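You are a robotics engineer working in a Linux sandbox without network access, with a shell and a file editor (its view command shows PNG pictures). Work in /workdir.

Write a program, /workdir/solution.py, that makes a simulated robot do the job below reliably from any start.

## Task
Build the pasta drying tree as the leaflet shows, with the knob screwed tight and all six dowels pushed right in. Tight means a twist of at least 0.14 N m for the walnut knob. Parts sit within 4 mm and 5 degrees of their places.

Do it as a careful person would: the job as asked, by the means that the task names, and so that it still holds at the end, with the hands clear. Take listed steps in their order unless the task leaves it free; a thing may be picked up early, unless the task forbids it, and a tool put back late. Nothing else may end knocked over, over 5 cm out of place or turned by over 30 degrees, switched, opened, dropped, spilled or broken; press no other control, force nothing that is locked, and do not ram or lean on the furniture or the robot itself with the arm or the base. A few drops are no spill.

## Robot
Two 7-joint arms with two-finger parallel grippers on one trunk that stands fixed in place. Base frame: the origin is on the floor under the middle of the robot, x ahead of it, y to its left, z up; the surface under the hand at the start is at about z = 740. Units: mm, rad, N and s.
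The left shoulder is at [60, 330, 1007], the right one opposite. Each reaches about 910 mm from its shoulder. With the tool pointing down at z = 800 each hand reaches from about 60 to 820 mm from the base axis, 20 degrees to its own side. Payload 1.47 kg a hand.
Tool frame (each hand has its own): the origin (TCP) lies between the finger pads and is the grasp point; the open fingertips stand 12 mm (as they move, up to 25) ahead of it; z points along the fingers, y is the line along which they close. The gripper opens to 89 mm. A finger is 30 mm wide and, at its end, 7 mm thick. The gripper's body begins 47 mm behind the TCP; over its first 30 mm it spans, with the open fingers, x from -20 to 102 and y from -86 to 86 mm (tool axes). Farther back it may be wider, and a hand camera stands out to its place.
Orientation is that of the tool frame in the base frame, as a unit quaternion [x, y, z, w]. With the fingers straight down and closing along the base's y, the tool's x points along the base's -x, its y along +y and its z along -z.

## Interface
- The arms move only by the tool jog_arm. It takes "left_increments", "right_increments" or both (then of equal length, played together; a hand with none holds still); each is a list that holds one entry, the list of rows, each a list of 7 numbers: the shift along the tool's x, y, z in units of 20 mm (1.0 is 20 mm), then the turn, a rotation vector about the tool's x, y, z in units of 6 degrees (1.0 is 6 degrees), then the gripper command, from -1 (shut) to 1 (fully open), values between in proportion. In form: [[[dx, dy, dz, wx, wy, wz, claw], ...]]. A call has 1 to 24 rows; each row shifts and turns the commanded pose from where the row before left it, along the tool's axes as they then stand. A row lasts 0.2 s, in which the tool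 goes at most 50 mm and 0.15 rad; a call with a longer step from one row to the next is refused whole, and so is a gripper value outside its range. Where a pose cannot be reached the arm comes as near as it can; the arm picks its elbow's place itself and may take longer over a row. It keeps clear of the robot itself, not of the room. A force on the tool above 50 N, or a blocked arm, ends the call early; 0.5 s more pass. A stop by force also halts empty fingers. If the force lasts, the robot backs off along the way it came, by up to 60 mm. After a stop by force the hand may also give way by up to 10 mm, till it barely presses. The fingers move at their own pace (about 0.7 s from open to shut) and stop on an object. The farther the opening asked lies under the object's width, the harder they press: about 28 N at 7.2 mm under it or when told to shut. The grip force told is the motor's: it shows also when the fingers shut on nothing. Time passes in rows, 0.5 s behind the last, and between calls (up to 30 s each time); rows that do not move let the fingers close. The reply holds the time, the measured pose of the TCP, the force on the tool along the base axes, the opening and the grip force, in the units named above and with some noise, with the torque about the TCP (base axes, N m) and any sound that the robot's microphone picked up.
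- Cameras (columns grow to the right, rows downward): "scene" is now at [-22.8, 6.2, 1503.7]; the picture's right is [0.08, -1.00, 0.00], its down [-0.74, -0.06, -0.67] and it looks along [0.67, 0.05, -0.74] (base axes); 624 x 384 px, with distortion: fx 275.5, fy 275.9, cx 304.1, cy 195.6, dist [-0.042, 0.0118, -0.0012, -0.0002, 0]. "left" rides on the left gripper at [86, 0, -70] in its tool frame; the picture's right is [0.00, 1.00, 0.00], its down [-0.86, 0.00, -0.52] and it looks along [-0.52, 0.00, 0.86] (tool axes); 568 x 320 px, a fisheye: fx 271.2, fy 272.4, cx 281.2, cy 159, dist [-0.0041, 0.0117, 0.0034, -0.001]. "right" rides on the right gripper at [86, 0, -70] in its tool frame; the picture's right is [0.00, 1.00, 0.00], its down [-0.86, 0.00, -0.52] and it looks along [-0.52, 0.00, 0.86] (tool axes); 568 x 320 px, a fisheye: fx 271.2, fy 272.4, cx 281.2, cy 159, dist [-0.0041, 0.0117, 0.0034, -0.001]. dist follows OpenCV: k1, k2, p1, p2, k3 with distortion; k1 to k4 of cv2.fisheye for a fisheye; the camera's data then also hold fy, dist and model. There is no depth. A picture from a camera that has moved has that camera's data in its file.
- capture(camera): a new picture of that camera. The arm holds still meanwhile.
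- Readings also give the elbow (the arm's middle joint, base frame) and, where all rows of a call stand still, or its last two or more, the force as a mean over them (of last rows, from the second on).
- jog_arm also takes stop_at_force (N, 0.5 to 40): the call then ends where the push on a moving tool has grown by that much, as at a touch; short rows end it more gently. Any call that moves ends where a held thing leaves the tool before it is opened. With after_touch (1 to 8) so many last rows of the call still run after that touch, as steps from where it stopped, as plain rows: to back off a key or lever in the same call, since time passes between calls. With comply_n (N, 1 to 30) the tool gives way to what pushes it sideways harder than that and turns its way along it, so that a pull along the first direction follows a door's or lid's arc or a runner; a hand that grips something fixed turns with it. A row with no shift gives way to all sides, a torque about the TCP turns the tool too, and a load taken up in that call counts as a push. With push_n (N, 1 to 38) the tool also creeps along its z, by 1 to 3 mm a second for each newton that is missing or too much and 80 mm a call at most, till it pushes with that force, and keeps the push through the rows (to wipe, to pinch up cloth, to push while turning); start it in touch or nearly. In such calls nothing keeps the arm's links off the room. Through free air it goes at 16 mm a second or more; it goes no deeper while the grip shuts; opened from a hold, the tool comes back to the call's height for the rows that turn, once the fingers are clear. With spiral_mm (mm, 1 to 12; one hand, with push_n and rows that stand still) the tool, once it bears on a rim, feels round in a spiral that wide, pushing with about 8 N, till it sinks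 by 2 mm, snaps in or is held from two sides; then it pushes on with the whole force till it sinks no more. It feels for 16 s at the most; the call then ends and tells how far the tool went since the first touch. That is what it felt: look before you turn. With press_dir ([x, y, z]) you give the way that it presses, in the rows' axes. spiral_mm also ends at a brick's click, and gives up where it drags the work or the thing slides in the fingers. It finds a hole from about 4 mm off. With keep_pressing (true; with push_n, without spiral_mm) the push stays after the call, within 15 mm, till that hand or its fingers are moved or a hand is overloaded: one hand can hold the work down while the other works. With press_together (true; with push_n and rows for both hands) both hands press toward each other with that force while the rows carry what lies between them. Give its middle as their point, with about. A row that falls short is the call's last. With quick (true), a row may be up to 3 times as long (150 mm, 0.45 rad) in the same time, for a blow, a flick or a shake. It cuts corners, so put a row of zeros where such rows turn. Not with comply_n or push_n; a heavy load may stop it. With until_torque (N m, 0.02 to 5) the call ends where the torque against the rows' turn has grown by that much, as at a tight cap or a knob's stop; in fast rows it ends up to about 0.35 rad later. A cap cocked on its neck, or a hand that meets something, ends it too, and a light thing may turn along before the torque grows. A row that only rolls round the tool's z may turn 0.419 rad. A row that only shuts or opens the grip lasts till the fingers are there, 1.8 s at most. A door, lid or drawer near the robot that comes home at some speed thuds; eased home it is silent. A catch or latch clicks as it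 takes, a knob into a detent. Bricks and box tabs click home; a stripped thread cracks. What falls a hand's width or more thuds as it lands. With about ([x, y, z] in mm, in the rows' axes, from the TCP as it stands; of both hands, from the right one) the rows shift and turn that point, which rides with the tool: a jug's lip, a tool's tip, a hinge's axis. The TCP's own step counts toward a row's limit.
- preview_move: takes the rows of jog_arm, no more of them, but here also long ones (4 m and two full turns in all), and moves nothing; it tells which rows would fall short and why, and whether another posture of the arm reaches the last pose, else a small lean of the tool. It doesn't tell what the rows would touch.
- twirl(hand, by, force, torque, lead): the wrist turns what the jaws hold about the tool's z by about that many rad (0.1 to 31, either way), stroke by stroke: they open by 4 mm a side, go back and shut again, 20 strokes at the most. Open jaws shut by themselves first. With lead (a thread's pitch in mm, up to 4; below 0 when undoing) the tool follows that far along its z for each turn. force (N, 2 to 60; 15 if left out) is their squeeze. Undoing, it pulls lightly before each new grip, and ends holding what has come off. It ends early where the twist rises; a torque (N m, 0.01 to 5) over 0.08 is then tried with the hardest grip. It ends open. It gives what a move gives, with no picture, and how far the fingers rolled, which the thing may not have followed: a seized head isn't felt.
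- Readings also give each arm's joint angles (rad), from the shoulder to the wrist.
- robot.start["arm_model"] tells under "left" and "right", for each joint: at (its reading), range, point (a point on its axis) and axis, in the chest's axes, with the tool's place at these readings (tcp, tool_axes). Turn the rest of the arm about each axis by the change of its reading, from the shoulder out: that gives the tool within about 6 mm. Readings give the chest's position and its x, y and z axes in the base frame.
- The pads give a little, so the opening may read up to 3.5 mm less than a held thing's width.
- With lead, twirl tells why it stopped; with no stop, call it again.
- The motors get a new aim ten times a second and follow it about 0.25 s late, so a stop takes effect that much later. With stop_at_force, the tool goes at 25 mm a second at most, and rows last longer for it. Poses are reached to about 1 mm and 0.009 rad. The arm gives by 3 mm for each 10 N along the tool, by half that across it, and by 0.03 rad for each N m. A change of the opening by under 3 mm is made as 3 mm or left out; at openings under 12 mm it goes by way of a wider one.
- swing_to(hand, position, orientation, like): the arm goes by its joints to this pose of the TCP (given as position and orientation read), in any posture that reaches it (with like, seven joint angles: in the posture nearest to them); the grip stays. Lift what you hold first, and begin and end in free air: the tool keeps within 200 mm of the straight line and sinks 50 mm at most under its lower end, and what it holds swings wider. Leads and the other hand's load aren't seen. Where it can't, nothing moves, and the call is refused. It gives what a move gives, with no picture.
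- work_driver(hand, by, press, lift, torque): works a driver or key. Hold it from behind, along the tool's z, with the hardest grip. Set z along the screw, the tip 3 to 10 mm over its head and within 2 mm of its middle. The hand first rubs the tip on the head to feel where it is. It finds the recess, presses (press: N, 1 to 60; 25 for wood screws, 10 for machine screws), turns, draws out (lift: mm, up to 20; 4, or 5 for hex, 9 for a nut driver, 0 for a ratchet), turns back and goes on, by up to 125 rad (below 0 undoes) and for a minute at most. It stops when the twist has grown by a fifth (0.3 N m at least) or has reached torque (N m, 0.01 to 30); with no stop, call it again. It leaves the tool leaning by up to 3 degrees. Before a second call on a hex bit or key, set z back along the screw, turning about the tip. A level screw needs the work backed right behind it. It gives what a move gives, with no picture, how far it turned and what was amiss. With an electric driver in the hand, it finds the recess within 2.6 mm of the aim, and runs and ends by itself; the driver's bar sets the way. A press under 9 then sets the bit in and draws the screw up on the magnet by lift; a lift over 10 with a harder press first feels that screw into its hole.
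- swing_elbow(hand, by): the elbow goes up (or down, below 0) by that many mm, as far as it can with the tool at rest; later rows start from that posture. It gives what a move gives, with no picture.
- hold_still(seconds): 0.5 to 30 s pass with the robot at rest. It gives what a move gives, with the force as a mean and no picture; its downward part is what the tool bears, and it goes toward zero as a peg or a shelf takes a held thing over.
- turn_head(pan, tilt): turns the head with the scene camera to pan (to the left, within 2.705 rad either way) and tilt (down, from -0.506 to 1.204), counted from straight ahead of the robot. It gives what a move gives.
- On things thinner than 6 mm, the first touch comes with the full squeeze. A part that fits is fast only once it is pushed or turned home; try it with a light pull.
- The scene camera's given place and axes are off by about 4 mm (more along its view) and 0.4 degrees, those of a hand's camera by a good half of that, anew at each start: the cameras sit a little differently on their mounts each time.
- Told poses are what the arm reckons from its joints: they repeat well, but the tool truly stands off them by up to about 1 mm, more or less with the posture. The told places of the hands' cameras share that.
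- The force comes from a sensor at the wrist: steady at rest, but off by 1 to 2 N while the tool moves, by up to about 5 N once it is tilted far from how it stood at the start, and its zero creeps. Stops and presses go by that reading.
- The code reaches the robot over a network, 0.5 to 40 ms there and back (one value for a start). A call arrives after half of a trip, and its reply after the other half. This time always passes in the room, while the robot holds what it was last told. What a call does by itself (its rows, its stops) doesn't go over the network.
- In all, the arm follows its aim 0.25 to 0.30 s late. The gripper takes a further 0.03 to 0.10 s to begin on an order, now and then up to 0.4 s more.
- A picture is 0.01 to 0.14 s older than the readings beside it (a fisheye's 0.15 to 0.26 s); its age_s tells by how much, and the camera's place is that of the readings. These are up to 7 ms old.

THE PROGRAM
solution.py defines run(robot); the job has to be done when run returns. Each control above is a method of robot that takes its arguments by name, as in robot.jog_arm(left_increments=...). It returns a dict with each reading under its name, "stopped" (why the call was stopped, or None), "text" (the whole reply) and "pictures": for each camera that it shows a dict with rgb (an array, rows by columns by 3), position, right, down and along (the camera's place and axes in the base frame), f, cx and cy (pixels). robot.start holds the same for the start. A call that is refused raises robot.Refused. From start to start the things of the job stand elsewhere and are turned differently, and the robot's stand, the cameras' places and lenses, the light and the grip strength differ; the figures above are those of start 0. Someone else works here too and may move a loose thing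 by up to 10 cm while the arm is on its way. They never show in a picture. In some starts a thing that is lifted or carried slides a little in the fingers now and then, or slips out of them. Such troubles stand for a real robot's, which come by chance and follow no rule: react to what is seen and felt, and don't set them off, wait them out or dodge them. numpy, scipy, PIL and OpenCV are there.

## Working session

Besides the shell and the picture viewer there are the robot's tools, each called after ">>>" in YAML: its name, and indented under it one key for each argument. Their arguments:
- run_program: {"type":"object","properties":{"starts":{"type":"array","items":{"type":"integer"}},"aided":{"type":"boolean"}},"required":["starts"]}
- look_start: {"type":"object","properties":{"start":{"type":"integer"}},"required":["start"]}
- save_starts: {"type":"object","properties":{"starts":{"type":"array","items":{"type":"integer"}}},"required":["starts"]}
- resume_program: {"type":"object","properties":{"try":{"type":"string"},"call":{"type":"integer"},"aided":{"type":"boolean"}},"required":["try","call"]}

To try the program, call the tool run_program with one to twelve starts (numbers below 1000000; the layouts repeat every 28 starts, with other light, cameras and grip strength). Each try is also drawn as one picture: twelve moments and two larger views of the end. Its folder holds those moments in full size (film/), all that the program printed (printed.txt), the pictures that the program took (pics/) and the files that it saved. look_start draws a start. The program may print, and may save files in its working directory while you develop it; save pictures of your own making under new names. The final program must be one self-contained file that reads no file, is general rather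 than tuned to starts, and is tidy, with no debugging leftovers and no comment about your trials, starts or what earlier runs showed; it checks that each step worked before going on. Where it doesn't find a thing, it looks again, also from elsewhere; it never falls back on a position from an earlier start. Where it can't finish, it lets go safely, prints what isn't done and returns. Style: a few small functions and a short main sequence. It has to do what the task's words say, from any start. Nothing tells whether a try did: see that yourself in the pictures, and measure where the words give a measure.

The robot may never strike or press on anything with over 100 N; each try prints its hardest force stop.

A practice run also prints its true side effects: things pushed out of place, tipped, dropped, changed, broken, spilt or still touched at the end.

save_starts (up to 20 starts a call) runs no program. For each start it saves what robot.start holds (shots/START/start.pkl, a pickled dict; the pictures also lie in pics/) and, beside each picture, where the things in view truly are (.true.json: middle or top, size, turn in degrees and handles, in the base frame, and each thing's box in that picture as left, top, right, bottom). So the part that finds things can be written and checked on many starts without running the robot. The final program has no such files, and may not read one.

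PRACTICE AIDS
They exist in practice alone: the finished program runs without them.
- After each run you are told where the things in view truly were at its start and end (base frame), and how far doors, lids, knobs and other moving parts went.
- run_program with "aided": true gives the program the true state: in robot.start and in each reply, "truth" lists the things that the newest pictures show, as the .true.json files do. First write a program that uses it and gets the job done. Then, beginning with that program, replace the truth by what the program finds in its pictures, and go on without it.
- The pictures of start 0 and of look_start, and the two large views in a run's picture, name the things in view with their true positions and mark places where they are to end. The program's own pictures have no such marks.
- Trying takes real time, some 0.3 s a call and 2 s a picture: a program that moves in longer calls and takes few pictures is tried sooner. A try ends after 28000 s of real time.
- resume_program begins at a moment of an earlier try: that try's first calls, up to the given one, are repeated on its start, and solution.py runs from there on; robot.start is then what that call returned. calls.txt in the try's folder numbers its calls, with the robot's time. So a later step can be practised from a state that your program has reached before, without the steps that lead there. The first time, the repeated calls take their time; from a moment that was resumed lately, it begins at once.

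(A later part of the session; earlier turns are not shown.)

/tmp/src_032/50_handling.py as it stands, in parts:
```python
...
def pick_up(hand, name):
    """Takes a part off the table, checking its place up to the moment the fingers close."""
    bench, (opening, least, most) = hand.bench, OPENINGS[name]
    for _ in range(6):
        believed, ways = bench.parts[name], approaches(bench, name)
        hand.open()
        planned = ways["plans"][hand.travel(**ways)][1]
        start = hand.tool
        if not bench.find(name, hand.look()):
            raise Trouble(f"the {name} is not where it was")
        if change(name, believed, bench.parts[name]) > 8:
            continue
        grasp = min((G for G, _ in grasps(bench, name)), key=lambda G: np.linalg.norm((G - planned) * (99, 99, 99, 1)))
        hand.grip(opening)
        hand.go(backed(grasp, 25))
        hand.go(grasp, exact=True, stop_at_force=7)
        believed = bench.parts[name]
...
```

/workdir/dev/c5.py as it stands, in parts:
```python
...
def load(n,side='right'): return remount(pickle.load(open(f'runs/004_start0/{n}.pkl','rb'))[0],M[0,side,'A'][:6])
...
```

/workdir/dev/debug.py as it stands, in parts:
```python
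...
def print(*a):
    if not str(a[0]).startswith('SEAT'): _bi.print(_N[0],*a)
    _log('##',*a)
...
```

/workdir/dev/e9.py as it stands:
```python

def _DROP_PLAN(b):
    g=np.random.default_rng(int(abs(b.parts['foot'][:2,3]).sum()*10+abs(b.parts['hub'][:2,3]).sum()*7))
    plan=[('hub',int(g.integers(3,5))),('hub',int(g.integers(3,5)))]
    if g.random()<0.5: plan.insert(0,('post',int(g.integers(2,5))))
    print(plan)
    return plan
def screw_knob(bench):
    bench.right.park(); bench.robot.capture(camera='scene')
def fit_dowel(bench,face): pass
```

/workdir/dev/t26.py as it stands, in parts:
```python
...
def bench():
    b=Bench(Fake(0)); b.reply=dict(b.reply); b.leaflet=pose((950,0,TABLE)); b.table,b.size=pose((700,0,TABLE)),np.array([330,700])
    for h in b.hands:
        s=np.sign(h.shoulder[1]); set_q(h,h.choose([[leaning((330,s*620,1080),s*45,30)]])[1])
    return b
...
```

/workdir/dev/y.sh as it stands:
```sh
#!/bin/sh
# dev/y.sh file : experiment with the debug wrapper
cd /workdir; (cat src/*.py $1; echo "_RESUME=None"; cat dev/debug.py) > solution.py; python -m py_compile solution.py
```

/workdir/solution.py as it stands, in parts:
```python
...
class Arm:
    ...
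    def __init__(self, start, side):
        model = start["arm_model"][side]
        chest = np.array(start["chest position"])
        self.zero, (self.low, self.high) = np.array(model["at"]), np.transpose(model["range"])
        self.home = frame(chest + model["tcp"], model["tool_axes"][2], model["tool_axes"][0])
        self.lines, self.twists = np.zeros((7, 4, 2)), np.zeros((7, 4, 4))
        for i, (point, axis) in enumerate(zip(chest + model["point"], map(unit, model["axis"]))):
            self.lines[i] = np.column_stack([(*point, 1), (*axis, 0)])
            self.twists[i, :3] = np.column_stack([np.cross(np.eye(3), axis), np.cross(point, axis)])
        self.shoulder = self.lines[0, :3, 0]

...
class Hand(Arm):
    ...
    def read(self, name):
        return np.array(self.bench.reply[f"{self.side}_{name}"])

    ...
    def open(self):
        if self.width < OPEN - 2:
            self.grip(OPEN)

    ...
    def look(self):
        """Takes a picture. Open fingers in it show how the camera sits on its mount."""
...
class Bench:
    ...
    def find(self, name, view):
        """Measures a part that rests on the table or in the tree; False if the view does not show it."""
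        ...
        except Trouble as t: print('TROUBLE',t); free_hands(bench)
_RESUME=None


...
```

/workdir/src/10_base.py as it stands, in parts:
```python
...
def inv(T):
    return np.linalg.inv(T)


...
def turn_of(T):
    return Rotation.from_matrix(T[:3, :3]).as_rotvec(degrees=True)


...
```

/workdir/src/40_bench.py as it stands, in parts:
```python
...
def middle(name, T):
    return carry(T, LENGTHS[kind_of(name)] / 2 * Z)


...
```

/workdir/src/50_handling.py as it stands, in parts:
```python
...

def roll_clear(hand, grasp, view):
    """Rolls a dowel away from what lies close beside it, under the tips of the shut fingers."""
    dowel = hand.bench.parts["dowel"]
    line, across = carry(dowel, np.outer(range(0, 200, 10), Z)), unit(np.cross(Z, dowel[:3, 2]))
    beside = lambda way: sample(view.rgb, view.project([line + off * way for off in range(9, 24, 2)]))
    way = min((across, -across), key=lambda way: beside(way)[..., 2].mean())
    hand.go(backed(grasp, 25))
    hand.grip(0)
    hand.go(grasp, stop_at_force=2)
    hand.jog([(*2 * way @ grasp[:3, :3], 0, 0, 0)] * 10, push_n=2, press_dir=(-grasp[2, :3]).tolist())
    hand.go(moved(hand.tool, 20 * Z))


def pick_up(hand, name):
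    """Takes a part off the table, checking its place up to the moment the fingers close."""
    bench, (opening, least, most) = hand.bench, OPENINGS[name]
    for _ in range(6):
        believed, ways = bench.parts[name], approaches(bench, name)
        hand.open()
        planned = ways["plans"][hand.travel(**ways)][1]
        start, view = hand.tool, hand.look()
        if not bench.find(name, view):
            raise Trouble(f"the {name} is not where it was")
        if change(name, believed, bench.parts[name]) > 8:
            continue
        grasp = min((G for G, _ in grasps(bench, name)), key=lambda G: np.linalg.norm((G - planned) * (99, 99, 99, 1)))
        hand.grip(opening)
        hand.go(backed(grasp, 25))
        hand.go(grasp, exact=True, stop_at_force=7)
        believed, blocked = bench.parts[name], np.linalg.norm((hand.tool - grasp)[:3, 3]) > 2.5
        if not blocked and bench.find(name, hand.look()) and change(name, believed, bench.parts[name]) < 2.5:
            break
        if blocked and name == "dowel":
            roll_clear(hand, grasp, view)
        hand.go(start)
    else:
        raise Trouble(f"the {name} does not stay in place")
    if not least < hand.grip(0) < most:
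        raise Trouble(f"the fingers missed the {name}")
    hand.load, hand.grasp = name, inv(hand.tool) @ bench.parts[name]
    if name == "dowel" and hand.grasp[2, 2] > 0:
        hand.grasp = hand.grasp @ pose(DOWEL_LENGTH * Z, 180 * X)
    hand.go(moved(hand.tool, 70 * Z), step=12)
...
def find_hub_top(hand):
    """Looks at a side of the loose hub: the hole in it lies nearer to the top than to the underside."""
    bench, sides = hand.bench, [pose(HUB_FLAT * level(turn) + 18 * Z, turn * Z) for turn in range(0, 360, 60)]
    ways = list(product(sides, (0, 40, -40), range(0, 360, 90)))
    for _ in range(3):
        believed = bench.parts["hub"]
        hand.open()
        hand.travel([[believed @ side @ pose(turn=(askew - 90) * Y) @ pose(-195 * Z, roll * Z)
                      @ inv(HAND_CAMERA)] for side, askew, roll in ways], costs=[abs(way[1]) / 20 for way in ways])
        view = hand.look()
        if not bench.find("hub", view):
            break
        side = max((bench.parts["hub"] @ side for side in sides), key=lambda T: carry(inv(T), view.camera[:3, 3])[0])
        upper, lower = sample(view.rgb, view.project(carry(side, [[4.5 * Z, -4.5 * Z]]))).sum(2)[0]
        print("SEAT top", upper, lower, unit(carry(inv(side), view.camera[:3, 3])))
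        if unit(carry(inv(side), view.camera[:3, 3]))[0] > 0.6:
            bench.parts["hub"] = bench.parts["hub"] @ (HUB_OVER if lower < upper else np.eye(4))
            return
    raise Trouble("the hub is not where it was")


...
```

```bash
cd /workdir; cp -r src /tmp/src_034; python - <<'E'
import sys,re
sys.path.insert(0,'dev'); from ed import sub
s=open('src/50_handling.py').read()
i=s.index('def roll_clear'); j=s.index('def pick_up')
open('src/50_handling.py','w').write(s[:i]+s[j:])
sub('50','''        if blocked and name == "dowel":
            roll_clear(hand, grasp, view)
''','')
sub('50','''        start, view = hand.tool, hand.look()
        if not bench.find(name, view):''','''        start = hand.tool
        if not bench.find(name, hand.look()):''')
E
cat > mk.sh <<'E'
#!/bin/sh
# ./mk.sh | ./mk.sh final | ./mk.sh RUN STEP
cd /workdir; cat src/*.py $X > solution.py
if [ "$1" != final ]; then
python - "$@" >> solution.py <<'PY'
import sys,pickle
if len(sys.argv)>2:
    i,n,state=pickle.load(open(f'runs/{sys.argv[1]}/states.pkl','rb'))[int(sys.argv[2])]
    st=pickle.load(open(f"shots/{int(sys.argv[1].split('start')[1])%28}/start.pkl",'rb'))
    st={k:st[k] for k in('arm_model','chest position')}
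    print('\n_RESUME='+repr((i,n,state,pickle.dumps(st)))); print('resume at call',n,file=sys.stderr)
else: print('\n_RESUME=None')
PY
cat dev/debug.py >> solution.py
else cat src/*.py | grep -v 'print("SEAT' > solution.py; fi
python -m py_compile solution.py; wc -l solution.py
E
./mk.sh final; awk 'length>120{print FILENAME": "FNR": "length}' solution.py; python -m pyflakes solution.py 2>&1 | head; C=250 dev/lt 034_start313 120 160
```

```text
1380 solution.py
solution.py: 758: 121
python3.13: No module named pyflakes
120 t178/2.1 jog_arm l go<crowd  [700.  267.7 799.4] F [-0.2  0.   0. ] M [0.01, -0.03, 0.02] w 0.0  
121 t180/2.5 jog_arm l go<crowd {'stop_at_force': 5} [701.9 267.9 772.8] F [-0.4  0.   0.7] M [0.04, -0.04, 0.03] w 0.0 STOP stopped in row 4 (left hand): the force on the tool changed by as much as was asked; the commanded pose now lies on the row's
122 t186/9.1 jog_arm l go<crowd  [731.3 276.  772.9] F [-2.8  0.   5.3] M [0.0, -0.09, 0.02] w 0.0  
123 t187/1.8 jog_arm l go<crowd  [728.9 275.2 772.6] F [ 0.4 -0.5  4. ] M [0.0, -0.09, -0.01] w 0.0  
124 t188/1.8 jog_arm l go<crowd  [728.3 275.5 810.3] F [0.1 0.  0.2] M [0.03, -0.02, -0.01] w 0.0  
124 ## crowded 16
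125 t190/1.2 jog_arm l grip<open<pick_up<crowd  [728.3 275.4 810.2] F [0.  0.1 0. ] M [0.01, -0.02, -0.01] w 88.9  
128    truth left foot [673, -29, 772] 128/0; post [501, -276, 753] 84/90; hub [668, -355, 758] 6/0; dowel [685, 512, 745] -99/90; dowel [649, 490, 745] 90/90; knob [770, -211, 758] 47/0
128    FIT 128 dowel find<pick_up<crowd share 0.30 mid [744.9 276.5 746.3] moved [-0.2  1.8  1.3] [-0.   0.   1.4]
128    FIT 129 dowel find<pick_up<crowd share 0.29 mid [745.  276.3 746.3] moved [-0.1  1.6  1.3] [-0.   0.   1.4]
128    FIT 130 dowel find<pick_up<crowd share 0.39 mid [742.9 283.9 757.1] moved [-2.1  6.4  0.1] [ 0.  0. -1.]
128    FIT 131 dowel find<pick_up<crowd share 0.52 mid [742.9 283.9 756.9] moved [-2.1  6.4 -0.1] [ 0.  0. -1.]
128    FIT 132 dowel find<pick_up<crowd share 0.27 mid [745.  276.3 746.2] moved [-1.3  3.6  1.2] [ 0.   0.  -1.1]
128    FIT 133 dowel find<pick_up<crowd share 0.28 mid [745.  276.3 746.2] moved [-1.3  3.5  1.2] [ 0.   0.  -1.1]
128    FIT 134 dowel find<pick_up<crowd share 0.95 mid [743.  283.5 758.4] moved [-2.2  6.8  3.4] [ 7.7  2.7 -1.1]
128    FIT 135 dowel find<pick_up<crowd share 0.98 mid [743.  283.5 758.2] moved [-2.2  6.8  3.2] [ 7.5  2.9 -1.1]
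131    truth left foot [673, -29, 772] 128/0; post [501, -276, 753] 84/90; hub [668, -355, 758] 6/0; dowel [685, 512, 745] -99/90; dowel [649, 490, 745] 90/90; knob [770, -211, 758] 47/0
131    FIT 136 dowel find<pick_up<crowd share 1.00 mid [743.  284.  759.7] moved [-0.1  0.5  1.5] [ 0.4  0.  -0.1]
132 t200/1.3 jog_arm l grip<pick_up<crowd  [720.5 359.1 853.2] F [-0.4  0.1 -0.1] M [0.0, -0.06, 0.03] w 19.9  
133 t201/1.0 jog_arm l go<pick_up<crowd  [727.7 332.6 810.8] F [ 0.  -0.1  0.3] M [0.05, -0.01, 0.0] w 19.9  
134 t204/1.6 jog_arm l go<pick_up<crowd {'stop_at_force': 7} [734.3 312.2 779.4] F [-0.2  0.3  0.6] M [0.06, -0.02, 0.01] w 19.9  
135    truth left foot [673, -29, 772] 128/0; post [501, -276, 753] 84/90; hub [668, -355, 758] 6/0; dowel [685, 512, 745] -99/90; dowel [649, 490, 745] 90/90; knob [770, -211, 758] 47/0
135    FIT 137 dowel find<pick_up<crowd share 0.90 mid [741.8 287.4 760. ] moved [-1.2  3.4  0.3] [-1.5 -0.6  0.1]
135    FIT 138 dowel find<pick_up<crowd share 0.99 mid [741.8 287.3 759.6] moved [-1.2  3.3 -0.1] [-1.7 -0.5  0.1]
135    FIT 139 dowel find<pick_up<crowd share 0.00 mid [823.  291.1 757.1] moved [-4.5 -1.4  0.1] [0.  0.  0.9]
136 t207/2.1 jog_arm l go<pick_up<crowd  [720.4 359.3 853.6] F [-0.5  0.3  0. ] M [-0.02, -0.06, 0.04] w 19.9  
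137 t209/1.6 jog_arm l grip<open<pick_up<crowd  [720.5 359.2 853.3] F [-0.1  0.1  0. ] M [0.01, -0.03, 0.01] w 88.9  
140    truth left foot [673, -29, 772] 128/0; post [501, -276, 753] 84/90; hub [668, -355, 758] 6/0; dowel [685, 512, 745] -99/90; dowel [649, 490, 745] 90/90; knob [770, -211, 758] 47/0
140    FIT 140 dowel find<pick_up<crowd share 0.05 mid [743.  283.8 759.9] moved [ 1.2 -3.5  0.3] [-0. -0. -0.]
140    FIT 141 dowel find<pick_up<crowd share 0.06 mid [743.  283.8 759.9] moved [ 1.2 -3.5  0.3] [-0. -0.  0.]
140    FIT 142 dowel find<pick_up<crowd share 0.97 mid [742.9 284.  756.6] moved [ 0.4  1.5 -0.4] [ 0.  0. -1.]
141 t214/2.4 jog_arm l grip<pick_up<crowd  [718.7 362.8 853.3] F [-0.1  0.1  0.3] M [0.04, -0.02, 0.0] w 19.5  
142 t216/1.3 jog_arm l go<pick_up<crowd  [728.2 332.3 805. ] F [0.1 0.5 0.1] M [-0.03, -0.02, -0.03] w 19.5  
143 t218/2.0 jog_arm l go<pick_up<crowd {'stop_at_force': 7} [734.1 313.  772.8] F [-0.2  0.2  0.3] M [0.03, -0.03, 0.01] w 19.5  
144    truth left foot [673, -29, 772] 128/0; post [501, -276, 753] 84/90; hub [668, -355, 758] 6/0; dowel [685, 512, 745] -99/90; dowel [649, 490, 745] 90/90; knob [770, -211, 758] 47/0
144    FIT 143 dowel find<pick_up<crowd share 0.89 mid [741.4 286.9 757.9] moved [-1.5  2.9  0.9] [ 0.   0.  -0.1]
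144    FIT 144 dowel find<pick_up<crowd share 0.98 mid [741.5 286.7 757.7] moved [-1.4  2.7  0.7] [ 0.   0.  -0.1]
144    FIT 145 dowel find<pick_up<crowd share 0.00 mid [822.4 290.9 757.3] moved [-5.1 -1.6  0.3] [0.  0.  0.8]
145 t222/2.3 jog_arm l go<pick_up<crowd  [719.2 362.4 855.3] F [-0.4  0.   0.2] M [0.04, -0.06, 0.04] w 19.5  
146 t224/1.2 jog_arm l grip<open<pick_up<crowd  [719.3 362.4 855.5] F [-0.3  0.1  0.2] M [0.03, -0.05, 0.03] w 88.9  
149    truth left foot [673, -29, 772] 128/0; post [501, -276, 753] 84/90; hub [668, -355, 758] 6/0; dowel [685, 512, 745] -99/90; dowel [649, 490, 745] 90/90; knob [770, -211, 758] 47/0
149    FIT 146 dowel find<pick_up<crowd share 0.96 mid [743.1 284.4 756.3] moved [ 1.7 -2.5 -0.7] [0.  0.  0.3]
150 t227/1.4 jog_arm l grip<pick_up<crowd  [718.3 362.4 849.3] F [0.  0.3 0.3] M [0.02, -0.02, -0.02] w 19.5  
151 t229/1.3 jog_arm l go<pick_up<crowd  [728.8 332.8 805.1] F [-0.3  0.2  0.4] M [0.04, -0.04, 0.02] w 19.5  
152 t231/2.0 jog_arm l go<pick_up<crowd {'stop_at_force': 7} [734.  313.3 773.1] F [-0.2  0.4  0.4] M [0.01, -0.03, 0.0] w 19.5  
153    truth left foot [673, -29, 772] 128/0; post [501, -276, 753] 84/90; hub [668, -355, 758] 6/0; dowel [685, 512, 745] -99/90; dowel [649, 490, 745] 90/90; knob [770, -211, 758] 47/0
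153    FIT 147 dowel find<pick_up<crowd share 0.99 mid [741.9 286.5 757.7] moved [-1.3  2.1  0.7] [ 0.   0.  -0.1]
154 t233/2.0 jog_arm l grip<pick_up<crowd  [734.  313.3 773.1] F [-0.4  0.2  0.5] M [0.04, -0.04, 0.02] w 9.8  
155 t235/3.1 jog_arm l go<pick_up<crowd  [733.8 313.  842.6] F [-0.2 -0.2  0.2] M [0.07, -0.04, 0.03] w 9.8  
155 ## picked 9.8
```

```bash
cd /workdir; python - <<'E'
import sys,re
sys.path.insert(0,'dev'); from ed import sub
sub('50','''    """How far a part has moved, in mm, with a degree counted as one."""
    turn = turn_of(inv(before) @ after)[:2 if name == "knob" else 3]
    return max(np.linalg.norm(middle(name, after) - middle(name, before)), np.linalg.norm(turn))''','''    """How far a part has moved, in mm, with a degree counted as one. Along a dowel it counts less."""
    turn = turn_of(inv(before) @ after)[:2 if name == "knob" else 3]
    shift = (middle(name, after) - middle(name, before)) @ before[:3, :3] * (1, 1, 0.4 if name == "dowel" else 1)
    return max(np.linalg.norm(shift), np.linalg.norm(turn))''')
sub('40','''        names = ["dowel"] if "knob" in self.built else ["rest", "post", "hub", "knob"]
        best = {name: 0.4 for name in ["foot"] + names if name not in (*self.built[1:], self.left.load, self.right.load)}''','''        names = ["foot", "dowel"] if "knob" in self.built else ["foot", "rest", "post", "hub", "knob"]
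        best = {name: 0.4 for name in names if name not in (*self.built[1:], self.left.load, self.right.load)}''')
E
dev/y.sh dev/e9.py
```

```text
(no output)
```

>>> run_program:
  starts: [308,311,304,315,316,317,318,319,320,321,322,323]
  aided: true

```text
start 308: the program ran to its end; ended at 306 s after 207 calls; force stops 0; side effects: none; picture: runs/035_start308/film.png
truly, at the start (base frame, mm): marble foot middle [598.0, 57.0, 772.0], turned -100.0 degrees; beech post middle [647.0, -217.0, 753.0], turned 102.0 degrees; six-sided hub middle [780.0, -83.0, 758.0], turned 51.0 degrees; birch dowel middle [562.0, 335.0, 757.0], turned -5.0 degrees; birch dowel middle [602.0, 332.0, 757.0], turned -5.0 degrees; birch dowel middle [642.0, 328.0, 757.0], turned -5.0 degrees; birch dowel middle [683.0, 325.0, 757.0], turned 175.0 degrees; birch dowel middle [721.0, 321.0, 757.0], turned -5.0 degrees; birch dowel middle [761.0, 318.0, 757.0], turned -5.0 degrees; walnut knob middle [734.0, -250.0, 758.0], turned -46.0 degrees; dowel rest middle [662.0, 326.0, 748.0], turned -95.0 degrees
truly, at the end (base frame, mm): marble foot middle [598.0, 57.0, 772.0], turned -100.0 degrees; beech post middle [598.0, 57.0, 922.0], turned 19.0 degrees; six-sided hub middle [597.0, 57.0, 1052.0], turned 78.0 degrees; birch dowel middle [562.0, 335.0, 757.0], turned -5.0 degrees; birch dowel middle [602.0, 332.0, 757.0], turned -5.0 degrees; birch dowel middle [642.0, 328.0, 757.0], turned -5.0 degrees; birch dowel middle [683.0, 325.0, 757.0], turned 175.0 degrees; birch dowel middle [721.0, 321.0, 757.0], turned -5.0 degrees; birch dowel middle [761.0, 318.0, 757.0], turned -5.0 degrees; walnut knob middle [734.0, -250.0, 758.0], turned -46.0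 degrees
17 [('hub', 4), ('hub', 4)]
31 Setback: the post has slipped out of the fingers
109 INJECTED DROP hub [695. -73. 973.]
109 Setback: the hub has slipped out of the fingers
145 INJECTED DROP hub [714. -48. 937.]
145 Setback: the hub has slipped out of the fingers
207 The drying tree is built.

start 311: the program ran to its end; ended at 562 s after 453 calls; force stops 0; side effects: none; picture: runs/035_start311/film.png
truly, at the start (base frame, mm): marble foot middle [626.0, -81.0, 772.0], turned 169.0 degrees; beech post middle [596.0, -411.0, 753.0], turned 73.0 degrees; six-sided hub middle [736.0, -305.0, 758.0], turned -71.0 degrees; birch dowel middle [544.0, 193.0, 757.0], turned -11.0 degrees; birch dowel middle [583.0, 185.0, 757.0], turned -11.0 degrees; birch dowel middle [622.0, 177.0, 757.0], turned -11.0 degrees; birch dowel middle [663.0, 169.0, 757.0], turned 169.0 degrees; birch dowel middle [701.0, 161.0, 757.0], turned -11.0 degrees; birch dowel middle [740.0, 153.0, 757.0], turned -11.0 degrees; walnut knob middle [695.0, -418.0, 758.0], turned -162.0 degrees
truly, at the end (base frame, mm): marble foot middle [624.0, -81.0, 772.0], turned 170.0 degrees; beech post middle [624.0, -81.0, 922.0], turned -70.0 degrees; six-sided hub middle [919.0, -386.0, 758.0], turned -97.0 degrees; birch dowel middle [544.0, 193.0, 757.0], turned -11.0 degrees; birch dowel middle [583.0, 185.0, 757.0], turned -11.0 degrees; birch dowel middle [622.0, 177.0, 757.0], turned -11.0 degrees; birch dowel middle [663.0, 169.0, 757.0], turned 169.0 degrees; birch dowel middle [701.0, 161.0, 757.0], turned -11.0 degrees; birch dowel middle [740.0, 153.0, 757.0], turned -11.0 degrees; walnut knob middle [695.0, -418.0, 758.0], turned -162.0 degrees
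16 [('hub', 4), ('hub', 3)]
82 INJECTED DROP hub [ 838. -378. 1056.]
82 Setback: the hub has slipped out of the fingers
125 Setback: the left hand cannot get there
165 Setback: the left hand cannot get there
205 Setback: the left hand cannot get there
245 Setback: the left hand cannot get there
285 Setback: the left hand cannot get there
325 Setback: the left hand cannot get there
365 Setback: the left hand cannot get there
405 Setback: the left hand cannot get there
445 Setback: the left hand cannot get there
453 Not done: hub, knob, dowels

start 304: the program ran to its end; ended at 389 s after 262 calls; force stops 0; side effects: tree hub is still touched; tree post was dropped, not set down; tree hub was dropped, not set down; picture: runs/035_start304/film.png
truly, at the start (base frame, mm): marble foot middle [592.0, 73.0, 772.0], turned 88.0 degrees; beech post middle [404.0, -187.0, 753.0], turned 101.0 degrees; six-sided hub middle [613.0, -372.0, 758.0], turned -153.0 degrees; birch dowel middle [454.0, 335.0, 757.0], turned 3.0 degrees; birch dowel middle [494.0, 337.0, 757.0], turned 3.0 degrees; birch dowel middle [534.0, 339.0, 757.0], turned 3.0 degrees; birch dowel middle [575.0, 342.0, 757.0], turned -177.0 degrees; birch dowel middle [614.0, 344.0, 757.0], turned 3.0 degrees; birch dowel middle [654.0, 346.0, 757.0], turned 3.0 degrees; walnut knob middle [574.0, -178.0, 758.0], turned -106.0 degrees; dowel rest middle [555.0, 340.0, 748.0], turned -87.0 degrees
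truly, at the end (base frame, mm): marble foot middle [592.0, 73.0, 772.0], turned 88.0 degrees; beech post middle [592.0, 73.0, 922.0], turned 88.0 degrees; six-sided hub middle [406.0, 117.0, 850.0], turned 79.0 degrees; birch dowel middle [454.0, 335.0, 757.0], turned 3.0 degrees; birch dowel middle [494.0, 337.0, 757.0], turned 3.0 degrees; birch dowel middle [534.0, 339.0, 757.0], turned 3.0 degrees; birch dowel middle [575.0, 342.0, 757.0], turned -177.0 degrees; birch dowel middle [614.0, 344.0, 757.0], turned 3.0 degrees; birch dowel middle [654.0, 346.0, 757.0], turned 3.0 degrees; walnut knob middle [574.0, -178.0, 758.0], turned -106.0 degrees; dowel rest middle [555.0, 340.0, 748.0], turned -87.0 degrees
17 [('post', 4), ('hub', 4), ('hub', 4)]
47 INJECTED DROP post [606. -90. 871.]
47 Setback: the post has slipped out of the fingers
124 INJECTED DROP hub [ 627. -228.  938.]
124 Setback: the hub has slipped out of the fingers
160 INJECTED DROP hub [485.  40. 898.]
160 Setback: the hub has slipped out of the fingers
192 Setback: the right hand has no free way
196 Setback: the right hand has no free way
200 Setback: the right hand has no free way
204 Setback: the right hand has no free way
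208 Setback: the right hand has no free way
212 Setback: the right hand has no free way
216 Setback: the right hand has no free way
220 Setback: the right hand has no free way
224 Setback: the right hand has no free way
228 Setback: the right hand has no free way
232 Setback: the right hand has no free way
236 Setback: the right hand has no free way
240 Setback: the right hand has no free way
244 Setback: the right hand has no free way
248 Setback: the right hand has no free way
252 Setback: the right hand has no free way
256 Setback: the right hand has no free way
260 Setback: the right hand has no free way
262 Not done: hub, knob, dowels

start 315: the program ran to its end; ended at 248 s after 166 calls; force stops 0; side effects: none; picture: runs/035_start315/film.png
truly, at the start (base frame, mm): marble foot middle [688.0, 64.0, 772.0], turned 154.0 degrees; beech post middle [420.0, -115.0, 753.0], turned 89.0 degrees; six-sided hub middle [469.0, 153.0, 758.0], turned -175.0 degrees; birch dowel middle [568.0, 425.0, 757.0], turned -30.0 degrees; birch dowel middle [603.0, 405.0, 757.0], turned -30.0 degrees; birch dowel middle [637.0, 386.0, 757.0], turned -30.0 degrees; birch dowel middle [673.0, 365.0, 757.0], turned 150.0 degrees; birch dowel middle [707.0, 346.0, 757.0], turned -30.0 degrees; birch dowel middle [742.0, 326.0, 757.0], turned -30.0 degrees; walnut knob middle [622.0, -250.0, 758.0], turned 87.0 degrees; dowel rest middle [655.0, 375.0, 748.0], turned -120.0 degrees
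truly, at the end (base frame, mm): marble foot middle [688.0, 64.0, 772.0], turned 154.0 degrees; beech post middle [688.0, 64.0, 922.0], turned 34.0 degrees; six-sided hub middle [688.0, 64.0, 1052.0], turned 93.0 degrees; birch dowel middle [568.0, 425.0, 757.0], turned -30.0 degrees; birch dowel middle [603.0, 405.0, 757.0], turned -30.0 degrees; birch dowel middle [637.0, 386.0, 757.0], turned -30.0 degrees; birch dowel middle [673.0, 365.0, 757.0], turned 150.0 degrees; birch dowel middle [707.0, 346.0, 757.0], turned -30.0 degrees; birch dowel middle [742.0, 326.0, 757.0], turned -30.0 degrees; walnut knob middle [622.0, -250.0, 758.0], turned 87.0 degrees
16 [('hub', 3), ('hub', 3)]
68 INJECTED DROP hub [529. 120. 872.]
68 Setback: the hub has slipped out of the fingers
108 INJECTED DROP hub [574. 155. 890.]
108 Setback: the hub has slipped out of the fingers
166 The drying tree is built.

start 316: the program ran to its end; ended at 326 s after 231 calls; force stops 0; side effects: none; picture: runs/035_start316/film.png
truly, at the start (base frame, mm): marble foot middle [604.0, 85.0, 772.0], turned -55.0 degrees; beech post middle [498.0, -207.0, 753.0], turned 80.0 degrees; six-sided hub middle [654.0, -344.0, 758.0], turned 112.0 degrees; birch dowel middle [506.0, 342.0, 757.0], turned 10.0 degrees; birch dowel middle [545.0, 349.0, 757.0], turned 10.0 degrees; birch dowel middle [584.0, 357.0, 757.0], turned 10.0 degrees; birch dowel middle [625.0, 364.0, 757.0], turned -170.0 degrees; birch dowel middle [663.0, 371.0, 757.0], turned 10.0 degrees; birch dowel middle [702.0, 378.0, 757.0], turned 10.0 degrees; walnut knob middle [708.0, -247.0, 758.0], turned -85.0 degrees; dowel rest middle [605.0, 360.0, 748.0], turned -80.0 degrees
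truly, at the end (base frame, mm): marble foot middle [604.0, 84.0, 772.0], turned -55.0 degrees; beech post middle [604.0, 84.0, 922.0], turned 66.0 degrees; six-sided hub middle [604.0, 85.0, 1052.0], turned 125.0 degrees; birch dowel middle [506.0, 342.0, 757.0], turned 10.0 degrees; birch dowel middle [545.0, 349.0, 757.0], turned 10.0 degrees; birch dowel middle [584.0, 357.0, 757.0], turned 10.0 degrees; birch dowel middle [625.0, 364.0, 757.0], turned -170.0 degrees; birch dowel middle [663.0, 371.0, 757.0], turned 10.0 degrees; birch dowel middle [702.0, 378.0, 757.0], turned 10.0 degrees; walnut knob middle [755.0, -305.0, 758.0], turned -168.0 degrees
16 [('hub', 3), ('hub', 3)]
67 Setback: the post does not stay in place
131 INJECTED DROP hub [ 668. -206.  920.]
131 Setback: the hub has slipped out of the fingers
167 INJECTED DROP hub [ 653. -101.  921.]
167 Setback: the hub has slipped out of the fingers
231 The drying tree is built.

start 317: the program ran to its end; ended at 307 s after 208 calls; force stops 0; side effects: none; picture: runs/035_start317/film.png
truly, at the start (base frame, mm): marble foot middle [612.0, -107.0, 772.0], turned -119.0 degrees; beech post middle [480.0, -441.0, 753.0], turned 79.0 degrees; six-sided hub middle [659.0, -292.0, 758.0], turned 10.0 degrees; birch dowel middle [510.0, 157.0, 757.0], turned 5.0 degrees; birch dowel middle [550.0, 160.0, 757.0], turned 5.0 degrees; birch dowel middle [590.0, 164.0, 757.0], turned 5.0 degrees; birch dowel middle [631.0, 167.0, 757.0], turned -175.0 degrees; birch dowel middle [669.0, 171.0, 757.0], turned 5.0 degrees; birch dowel middle [709.0, 174.0, 757.0], turned 5.0 degrees; walnut knob middle [773.0, -355.0, 758.0], turned -78.0 degrees; dowel rest middle [610.0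, 166.0, 748.0], turned -85.0 degrees
truly, at the end (base frame, mm): marble foot middle [610.0, -107.0, 772.0], turned -117.0 degrees; beech post middle [610.0, -107.0, 922.0], turned 3.0 degrees; six-sided hub middle [610.0, -107.0, 1052.0], turned 5.0 degrees; birch dowel middle [510.0, 157.0, 757.0], turned 5.0 degrees; birch dowel middle [550.0, 160.0, 757.0], turned 5.0 degrees; birch dowel middle [590.0, 164.0, 757.0], turned 5.0 degrees; birch dowel middle [631.0, 167.0, 757.0], turned -175.0 degrees; birch dowel middle [669.0, 171.0, 757.0], turned 5.0 degrees; birch dowel middle [709.0, 174.0, 757.0], turned 5.0 degrees; walnut knob middle [773.0, -355.0, 758.0], turned -78.0 degrees
17 [('post', 2), ('hub', 4), ('hub', 3)]
33 INJECTED DROP post [ 492. -386.  838.]
33 Setback: the post has slipped out of the fingers
108 INJECTED DROP hub [ 634. -228.  968.]
108 Setback: the hub has slipped out of the fingers
145 INJECTED DROP hub [ 614. -278.  925.]
145 Setback: the hub has slipped out of the fingers
208 The drying tree is built.

start 318: the program ran to its end; ended at 344 s after 224 calls; force stops 0; side effects: none; picture: runs/035_start318/film.png
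truly, at the start (base frame, mm): marble foot middle [435.0, 24.0, 772.0], turned 3.0 degrees; beech post middle [469.0, -276.0, 753.0], turned 101.0 degrees; six-sided hub middle [684.0, -312.0, 758.0], turned -122.0 degrees; birch dowel middle [455.0, 311.0, 757.0], turned -31.0 degrees; birch dowel middle [489.0, 290.0, 757.0], turned -31.0 degrees; birch dowel middle [523.0, 269.0, 757.0], turned -31.0 degrees; birch dowel middle [559.0, 247.0, 757.0], turned 149.0 degrees; birch dowel middle [592.0, 227.0, 757.0], turned -31.0 degrees; birch dowel middle [626.0, 206.0, 757.0], turned -31.0 degrees; walnut knob middle [643.0, -43.0, 758.0], turned -173.0 degrees; dowel rest middle [541.0, 258.0, 748.0], turned -121.0 degrees
truly, at the end (base frame, mm): marble foot middle [434.0, 23.0, 772.0], turned 4.0 degrees; beech post middle [435.0, 22.0, 922.0], turned 124.0 degrees; six-sided hub middle [435.0, 23.0, 1052.0], turned -57.0 degrees; birch dowel middle [455.0, 311.0, 757.0], turned -31.0 degrees; birch dowel middle [489.0, 290.0, 757.0], turned -31.0 degrees; birch dowel middle [523.0, 269.0, 757.0], turned -31.0 degrees; birch dowel middle [559.0, 247.0, 757.0], turned 149.0 degrees; birch dowel middle [592.0, 227.0, 757.0], turned -31.0 degrees; birch dowel middle [626.0, 206.0, 757.0], turned -31.0 degrees; walnut knob middle [643.0, -43.0, 758.0], turned -173.0 degrees
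17 [('post', 3), ('hub', 3), ('hub', 3)]
34 INJECTED DROP post [ 472. -134.  883.]
34 Setback: the post has slipped out of the fingers
124 INJECTED DROP hub [ 654. -239.  906.]
124 Setback: the hub has slipped out of the fingers
160 INJECTED DROP hub [ 613. -173.  926.]
160 Setback: the hub has slipped out of the fingers
224 The drying tree is built.

start 319: the program ran to its end; ended at 453 s after 331 calls; force stops 0; side effects: none; picture: runs/035_start319/film.png
truly, at the start (base frame, mm): marble foot middle [682.0, -94.0, 772.0], turned 9.0 degrees; beech post middle [549.0, -405.0, 753.0], turned 98.0 degrees; six-sided hub middle [685.0, -339.0, 758.0], turned 51.0 degrees; birch dowel middle [499.0, 142.0, 757.0], turned 7.0 degrees; birch dowel middle [538.0, 147.0, 757.0], turned 7.0 degrees; birch dowel middle [578.0, 152.0, 757.0], turned 7.0 degrees; birch dowel middle [619.0, 157.0, 757.0], turned -173.0 degrees; birch dowel middle [657.0, 161.0, 757.0], turned 7.0 degrees; birch dowel middle [697.0, 166.0, 757.0], turned 7.0 degrees; walnut knob middle [708.0, -475.0, 758.0], turned -35.0 degrees; dowel rest middle [599.0, 154.0, 748.0], turned -83.0 degrees
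truly, at the end (base frame, mm): marble foot middle [681.0, -93.0, 772.0], turned 9.0 degrees; beech post middle [681.0, -93.0, 922.0], turned -51.0 degrees; six-sided hub middle [658.0, -317.0, 780.0], turned -169.0 degrees; birch dowel middle [499.0, 142.0, 757.0], turned 7.0 degrees; birch dowel middle [538.0, 147.0, 757.0], turned 7.0 degrees; birch dowel middle [578.0, 152.0, 757.0], turned 7.0 degrees; birch dowel middle [619.0, 157.0, 757.0], turned -173.0 degrees; birch dowel middle [657.0, 161.0, 757.0], turned 7.0 degrees; birch dowel middle [697.0, 166.0, 757.0], turned 7.0 degrees; walnut knob middle [708.0, -475.0, 758.0], turned -35.0 degrees
17 [('hub', 4), ('hub', 3)]
79 INJECTED DROP hub [ 677. -317.  856.]
79 Setback: the hub has slipped out of the fingers
104 Setback: the hub is not where it was
129 Setback: the hub is not where it was
154 Setback: the hub is not where it was
182 Setback: the hub is not where it was
214 Setback: the hub is not where it was
239 Setback: the hub is not where it was
265 Setback: the hub is not where it was
296 Setback: the hub is not where it was
321 Setback: the hub is not where it was
331 Not done: hub, knob, dowels

start 320: the program ran to its end; ended at 309 s after 206 calls; force stops 0; side effects: none; picture: runs/035_start320/film.png
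truly, at the start (base frame, mm): marble foot middle [581.0, -96.0, 772.0], turned -84.0 degrees; beech post middle [487.0, -430.0, 753.0], turned 77.0 degrees; six-sided hub middle [723.0, -420.0, 758.0], turned 137.0 degrees; birch dowel middle [444.0, 169.0, 757.0], turned -4.0 degrees; birch dowel middle [484.0, 166.0, 757.0], turned -4.0 degrees; birch dowel middle [524.0, 163.0, 757.0], turned -4.0 degrees; birch dowel middle [565.0, 160.0, 757.0], turned 176.0 degrees; birch dowel middle [604.0, 157.0, 757.0], turned -4.0 degrees; birch dowel middle [643.0, 154.0, 757.0], turned -4.0 degrees; walnut knob middle [649.0, -524.0, 758.0], turned -122.0 degrees; dowel rest middle [544.0, 162.0, 748.0], turned -94.0 degrees
truly, at the end (base frame, mm): marble foot middle [580.0, -98.0, 772.0], turned -84.0 degrees; beech post middle [580.0, -98.0, 922.0], turned 36.0 degrees; six-sided hub middle [579.0, -98.0, 1052.0], turned -146.0 degrees; birch dowel middle [444.0, 169.0, 757.0], turned -4.0 degrees; birch dowel middle [484.0, 166.0, 757.0], turned -4.0 degrees; birch dowel middle [524.0, 163.0, 757.0], turned -4.0 degrees; birch dowel middle [565.0, 160.0, 757.0], turned 176.0 degrees; birch dowel middle [604.0, 157.0, 757.0], turned -4.0 degrees; birch dowel middle [643.0, 154.0, 757.0], turned -4.0 degrees; walnut knob middle [649.0, -524.0, 758.0], turned -122.0 degrees
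17 [('post', 3), ('hub', 3), ('hub', 3)]
35 INJECTED DROP post [ 508. -364.  844.]
35 Setback: the post has slipped out of the fingers
114 INJECTED DROP hub [ 727. -314.  963.]
114 Setback: the hub has slipped out of the fingers
150 INJECTED DROP hub [ 718. -390.  853.]
150 Setback: the hub has slipped out of the fingers
206 The drying tree is built.

start 321: the program ran to its end; ended at 254 s after 166 calls; force stops 0; side effects: none; picture: runs/035_start321/film.png
truly, at the start (base frame, mm): marble foot middle [696.0, -80.0, 772.0], turned 127.0 degrees; beech post middle [529.0, -310.0, 753.0], turned 89.0 degrees; six-sided hub middle [675.0, -335.0, 758.0], turned -120.0 degrees; birch dowel middle [603.0, 267.0, 757.0], turned -34.0 degrees; birch dowel middle [636.0, 244.0, 757.0], turned -34.0 degrees; birch dowel middle [669.0, 222.0, 757.0], turned -34.0 degrees; birch dowel middle [703.0, 199.0, 757.0], turned 146.0 degrees; birch dowel middle [735.0, 177.0, 757.0], turned -34.0 degrees; birch dowel middle [768.0, 154.0, 757.0], turned -34.0 degrees; walnut knob middle [656.0, -451.0, 758.0], turned 4.0 degrees; dowel rest middle [686.0, 210.0, 748.0], turned -124.0 degrees
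truly, at the end (base frame, mm): marble foot middle [695.0, -80.0, 772.0], turned 127.0 degrees; beech post middle [696.0, -80.0, 922.0], turned 7.0 degrees; six-sided hub middle [696.0, -80.0, 1052.0], turned -172.0 degrees; birch dowel middle [603.0, 267.0, 757.0], turned -34.0 degrees; birch dowel middle [636.0, 244.0, 757.0], turned -34.0 degrees; birch dowel middle [669.0, 222.0, 757.0], turned -34.0 degrees; birch dowel middle [703.0, 199.0, 757.0], turned 146.0 degrees; birch dowel middle [735.0, 177.0, 757.0], turned -34.0 degrees; birch dowel middle [768.0, 154.0, 757.0], turned -34.0 degrees; walnut knob middle [656.0, -451.0, 758.0], turned 4.0 degrees
17 [('hub', 3), ('hub', 3)]
69 INJECTED DROP hub [ 700. -289.  896.]
69 Setback: the hub has slipped out of the fingers
106 INJECTED DROP hub [ 690. -322.  893.]
106 Setback: the hub has slipped out of the fingers
166 The drying tree is built.

start 322: the program ran to its end; ended at 260 s after 173 calls; force stops 0; side effects: none; picture: runs/035_start322/film.png
truly, at the start (base frame, mm): marble foot middle [596.0, 9.0, 772.0], turned -104.0 degrees; beech post middle [556.0, -374.0, 753.0], turned 67.0 degrees; six-sided hub middle [737.0, -206.0, 758.0], turned -56.0 degrees; birch dowel middle [581.0, 251.0, 757.0], turned 2.0 degrees; birch dowel middle [621.0, 253.0, 757.0], turned 2.0 degrees; birch dowel middle [661.0, 255.0, 757.0], turned 2.0 degrees; birch dowel middle [702.0, 256.0, 757.0], turned -178.0 degrees; birch dowel middle [741.0, 258.0, 757.0], turned 2.0 degrees; birch dowel middle [781.0, 260.0, 757.0], turned 2.0 degrees; walnut knob middle [770.0, -377.0, 758.0], turned -100.0 degrees; dowel rest middle [681.0, 256.0, 748.0], turned -88.0 degrees
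truly, at the end (base frame, mm): marble foot middle [597.0, 8.0, 772.0], turned -103.0 degrees; beech post middle [597.0, 8.0, 922.0], turned 77.0 degrees; six-sided hub middle [597.0, 8.0, 1052.0], turned 18.0 degrees; birch dowel middle [581.0, 251.0, 757.0], turned 2.0 degrees; birch dowel middle [621.0, 253.0, 757.0], turned 2.0 degrees; birch dowel middle [661.0, 255.0, 757.0], turned 2.0 degrees; birch dowel middle [702.0, 256.0, 757.0], turned -178.0 degrees; birch dowel middle [741.0, 258.0, 757.0], turned 2.0 degrees; birch dowel middle [781.0, 260.0, 757.0], turned 2.0 degrees; walnut knob middle [770.0, -377.0, 758.0], turned -100.0 degrees
17 [('hub', 3), ('hub', 3)]
82 INJECTED DROP hub [ 786. -131.  955.]
82 Setback: the hub has slipped out of the fingers
115 INJECTED DROP hub [ 754. -136.  908.]
115 Setback: the hub has slipped out of the fingers
173 The drying tree is built.

start 323: the program ran to its end; ended at 347 s after 232 calls; force stops 0; side effects: none; picture: runs/035_start323/film.png
truly, at the start (base frame, mm): marble foot middle [630.0, -87.0, 772.0], turned -62.0 degrees; beech post middle [471.0, -321.0, 753.0], turned 95.0 degrees; six-sided hub middle [564.0, -530.0, 758.0], turned -3.0 degrees; birch dowel middle [435.0, 220.0, 757.0], turned 2.0 degrees; birch dowel middle [475.0, 221.0, 757.0], turned 2.0 degrees; birch dowel middle [515.0, 223.0, 757.0], turned 2.0 degrees; birch dowel middle [556.0, 225.0, 757.0], turned -178.0 degrees; birch dowel middle [595.0, 226.0, 757.0], turned 2.0 degrees; birch dowel middle [635.0, 228.0, 757.0], turned 2.0 degrees; walnut knob middle [751.0, -356.0, 758.0], turned 76.0 degrees; dowel rest middle [536.0, 224.0, 748.0], turned -88.0 degrees
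truly, at the end (base frame, mm): marble foot middle [628.0, -87.0, 772.0], turned -62.0 degrees; beech post middle [628.0, -87.0, 922.0], turned 118.0 degrees; six-sided hub middle [629.0, -87.0, 1052.0], turned 57.0 degrees; birch dowel middle [435.0, 220.0, 757.0], turned 2.0 degrees; birch dowel middle [475.0, 221.0, 757.0], turned 2.0 degrees; birch dowel middle [515.0, 223.0, 757.0], turned 2.0 degrees; birch dowel middle [556.0, 225.0, 757.0], turned -178.0 degrees; birch dowel middle [595.0, 226.0, 757.0], turned 2.0 degrees; birch dowel middle [635.0, 228.0, 757.0], turned 2.0 degrees; walnut knob middle [751.0, -356.0, 758.0], turned 76.0 degrees
17 [('post', 2), ('hub', 3), ('hub', 4)]
30 INJECTED DROP post [ 466. -264.  838.]
30 Setback: the post has slipped out of the fingers
94 INJECTED DROP hub [ 617. -356.  959.]
94 Setback: the hub has slipped out of the fingers
135 INJECTED DROP hub [ 700. -283.  852.]
135 Setback: the hub has slipped out of the fingers
232 The drying tree is built.
```

```bash
cd /workdir; for r in runs/035_*; do echo $r $(grep 'SEAT top' $r/log.txt | awk '{printf "%d/%d ", $5,$6}') $(grep truth $r/log.txt | tail -1 | grep -o 'hub [^;]*'); done; C=220 dev/lt 035_start304 160 197 | grep -v FIT
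```

```text
runs/035_start304 65/199 51/217 28/313 hub [405, 117, 780] 79/90
runs/035_start308 114/278 76/249 114/249 hub [597, 57, 1052] 78/0
runs/035_start311 105/258 hub [919, -386, 758] -97/180
runs/035_start315 83/313 91/315 72/302 hub [688, 64, 1052] 93/0
runs/035_start316 95/265 65/208 97/290 hub [604, 85, 1052] 125/0
runs/035_start317 106/297 96/243 106/274 hub [610, -107, 1052] 5/0
runs/035_start318 90/222 91/230 88/174 hub [435, 23, 1052] -57/0
runs/035_start319 125/315 129/379 114/455 18/422 18/428 187/387 112/366 143/443 93/405 109/365 93/352 15/381 hub [658, -317, 780] -169/90
runs/035_start320 94/236 98/190 71/285 hub [579, -98, 1052] -146/0
runs/035_start321 98/237 140/261 102/243 hub [696, -80, 1052] -172/0
runs/035_start322 105/280 108/258 84/239 hub [597, 8, 1052] 18/0
runs/035_start323 39/91 74/146 110/87 497/128 hub [629, -87, 1052] 57/0
160 ## INJECTED DROP hub swing<travel<hold_over<push_on [484.7  40.2 897.9]
160 ## Setback: the hub has slipped out of the fingers
161 t232/1.1 jog_arm l grip<let_go<free_hands  [ 330.1  619.9 1079.9] F [-2.   2.1 -1.1] M [-0.21, -0.29, -0.22] w 88.8  
162 t234/1.8 jog_arm l go<let_go<free_hands  [ 308.7  598.8 1174.2] F [-1.7  1.8 -0.9] M [-0.19, -0.24, -0.19] w 88.8  
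163 t235/1.2 jog_arm r grip<let_go<free_hands  [483.7  40.6 898.2] F [ 1.   0.9 -0.3] M [-0.1, 0.08, -0.09] w 22.0  
164 t237/1.5 jog_arm r go<let_go<free_hands  [448.4  60.9 985.6] F [ 1.1  0.9 -0.4] M [-0.12, 0.09, -0.09] w 22.0  
172 t247/0.7 turn_head r outlooks<survey {'pan': 0, 'tilt': 0.85} [ 330.4 -619.3 1079.9] F [ 0.4  1.  -0.1] M [-0.13, 0.05, -0.04] w 22.0  
173    truth scene foot [592, 73, 772] 88/0; post [592, 73, 922] 88/0; hub [405, 117, 780] 79/90; knob [574, -178, 758] -106/0
173 ## SEAT sighting foot 0.93 [592.5  70.  740. ] 0.0
173 ## SEAT sighting rest 0.99 [560. 340. 740.] 92.0
173 ## SEAT sighting hub 0.94 [422.5 120.  740. ] 0.0
173 ## SEAT sighting knob 0.98 [ 575. -175.  740.] 0.0
174 t252/2.8 jog_arm r grip<open<find_hub_top<take<push_on  [ 330.3 -619.9 1079.9] F [ 0.6  1.1 -0.1] M [-0.14, 0.07, -0.06] w 88.8  
181    truth right foot [592, 73, 772] 88/0; post [592, 73, 922] 88/0; hub [405, 117, 780] 79/90; knob [574, -178, 758] -106/0
181 ## SEAT top 28.609093 313.2264 [ 0.7 -0.1  0.7]
186    truth right foot [592, 73, 772] 88/0; post [592, 73, 922] 88/0; hub [405, 117, 780] 79/90; knob [574, -178, 758] -106/0
187 t268/1.1 jog_arm r grip<pick_up<take<push_on  [435.6  61.4 864. ] F [0.3 0.1 0.9] M [-0.08, -0.04, 0.06] w 88.8  
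188 t269/1.2 jog_arm r go<pick_up<take<push_on  [422.2  90.9 820.1] F [0.5 0.2 1. ] M [-0.1, -0.02, 0.08] w 88.8  
189 t272/2.1 jog_arm r go<pick_up<take<push_on {'stop_at_force': 7} [413.2 110.7 787.9] F [0.1 0.3 1.3] M [-0.14, -0.08, 0.06] w 88.8  
190    truth right foot [592, 73, 772] 88/0; post [592, 73, 922] 88/0; hub [405, 117, 780] 79/90; knob [574, -178, 758] -106/0
191 t278/5.1 jog_arm r grip<pick_up<take<push_on  [413.3 110.6 788. ] F [0.4 0.1 1.1] M [-0.12, 0.0, 0.08] w 80.0  
192 t280/4.0 jog_arm r go<pick_up<take<push_on  [414.5 110.6 857.8] F [ 0.5  0.1 -0.2] M [-0.08, -0.03, 0.07] w 80.0  
192 ## Setback: the right hand has no free way
193 t282/2.6 jog_arm l grip<let_go<free_hands  [ 329.7  619.9 1080.1] F [-1.6  1.4 -1.2] M [-0.11, -0.25, -0.16] w 88.8  
194 t284/2.7 jog_arm l go<let_go<free_hands  [ 308.3  598.3 1173.8] F [-2.1  1.7 -0.9] M [-0.18, -0.3, -0.2] w 88.8  
196 ## Setback: the right hand has no free way
197 t288/2.6 jog_arm l grip<let_go<free_hands  [ 329.9  620.1 1079.6] F [-2.   1.5 -1.6] M [-0.1, -0.32, -0.18] w 88.8  
```

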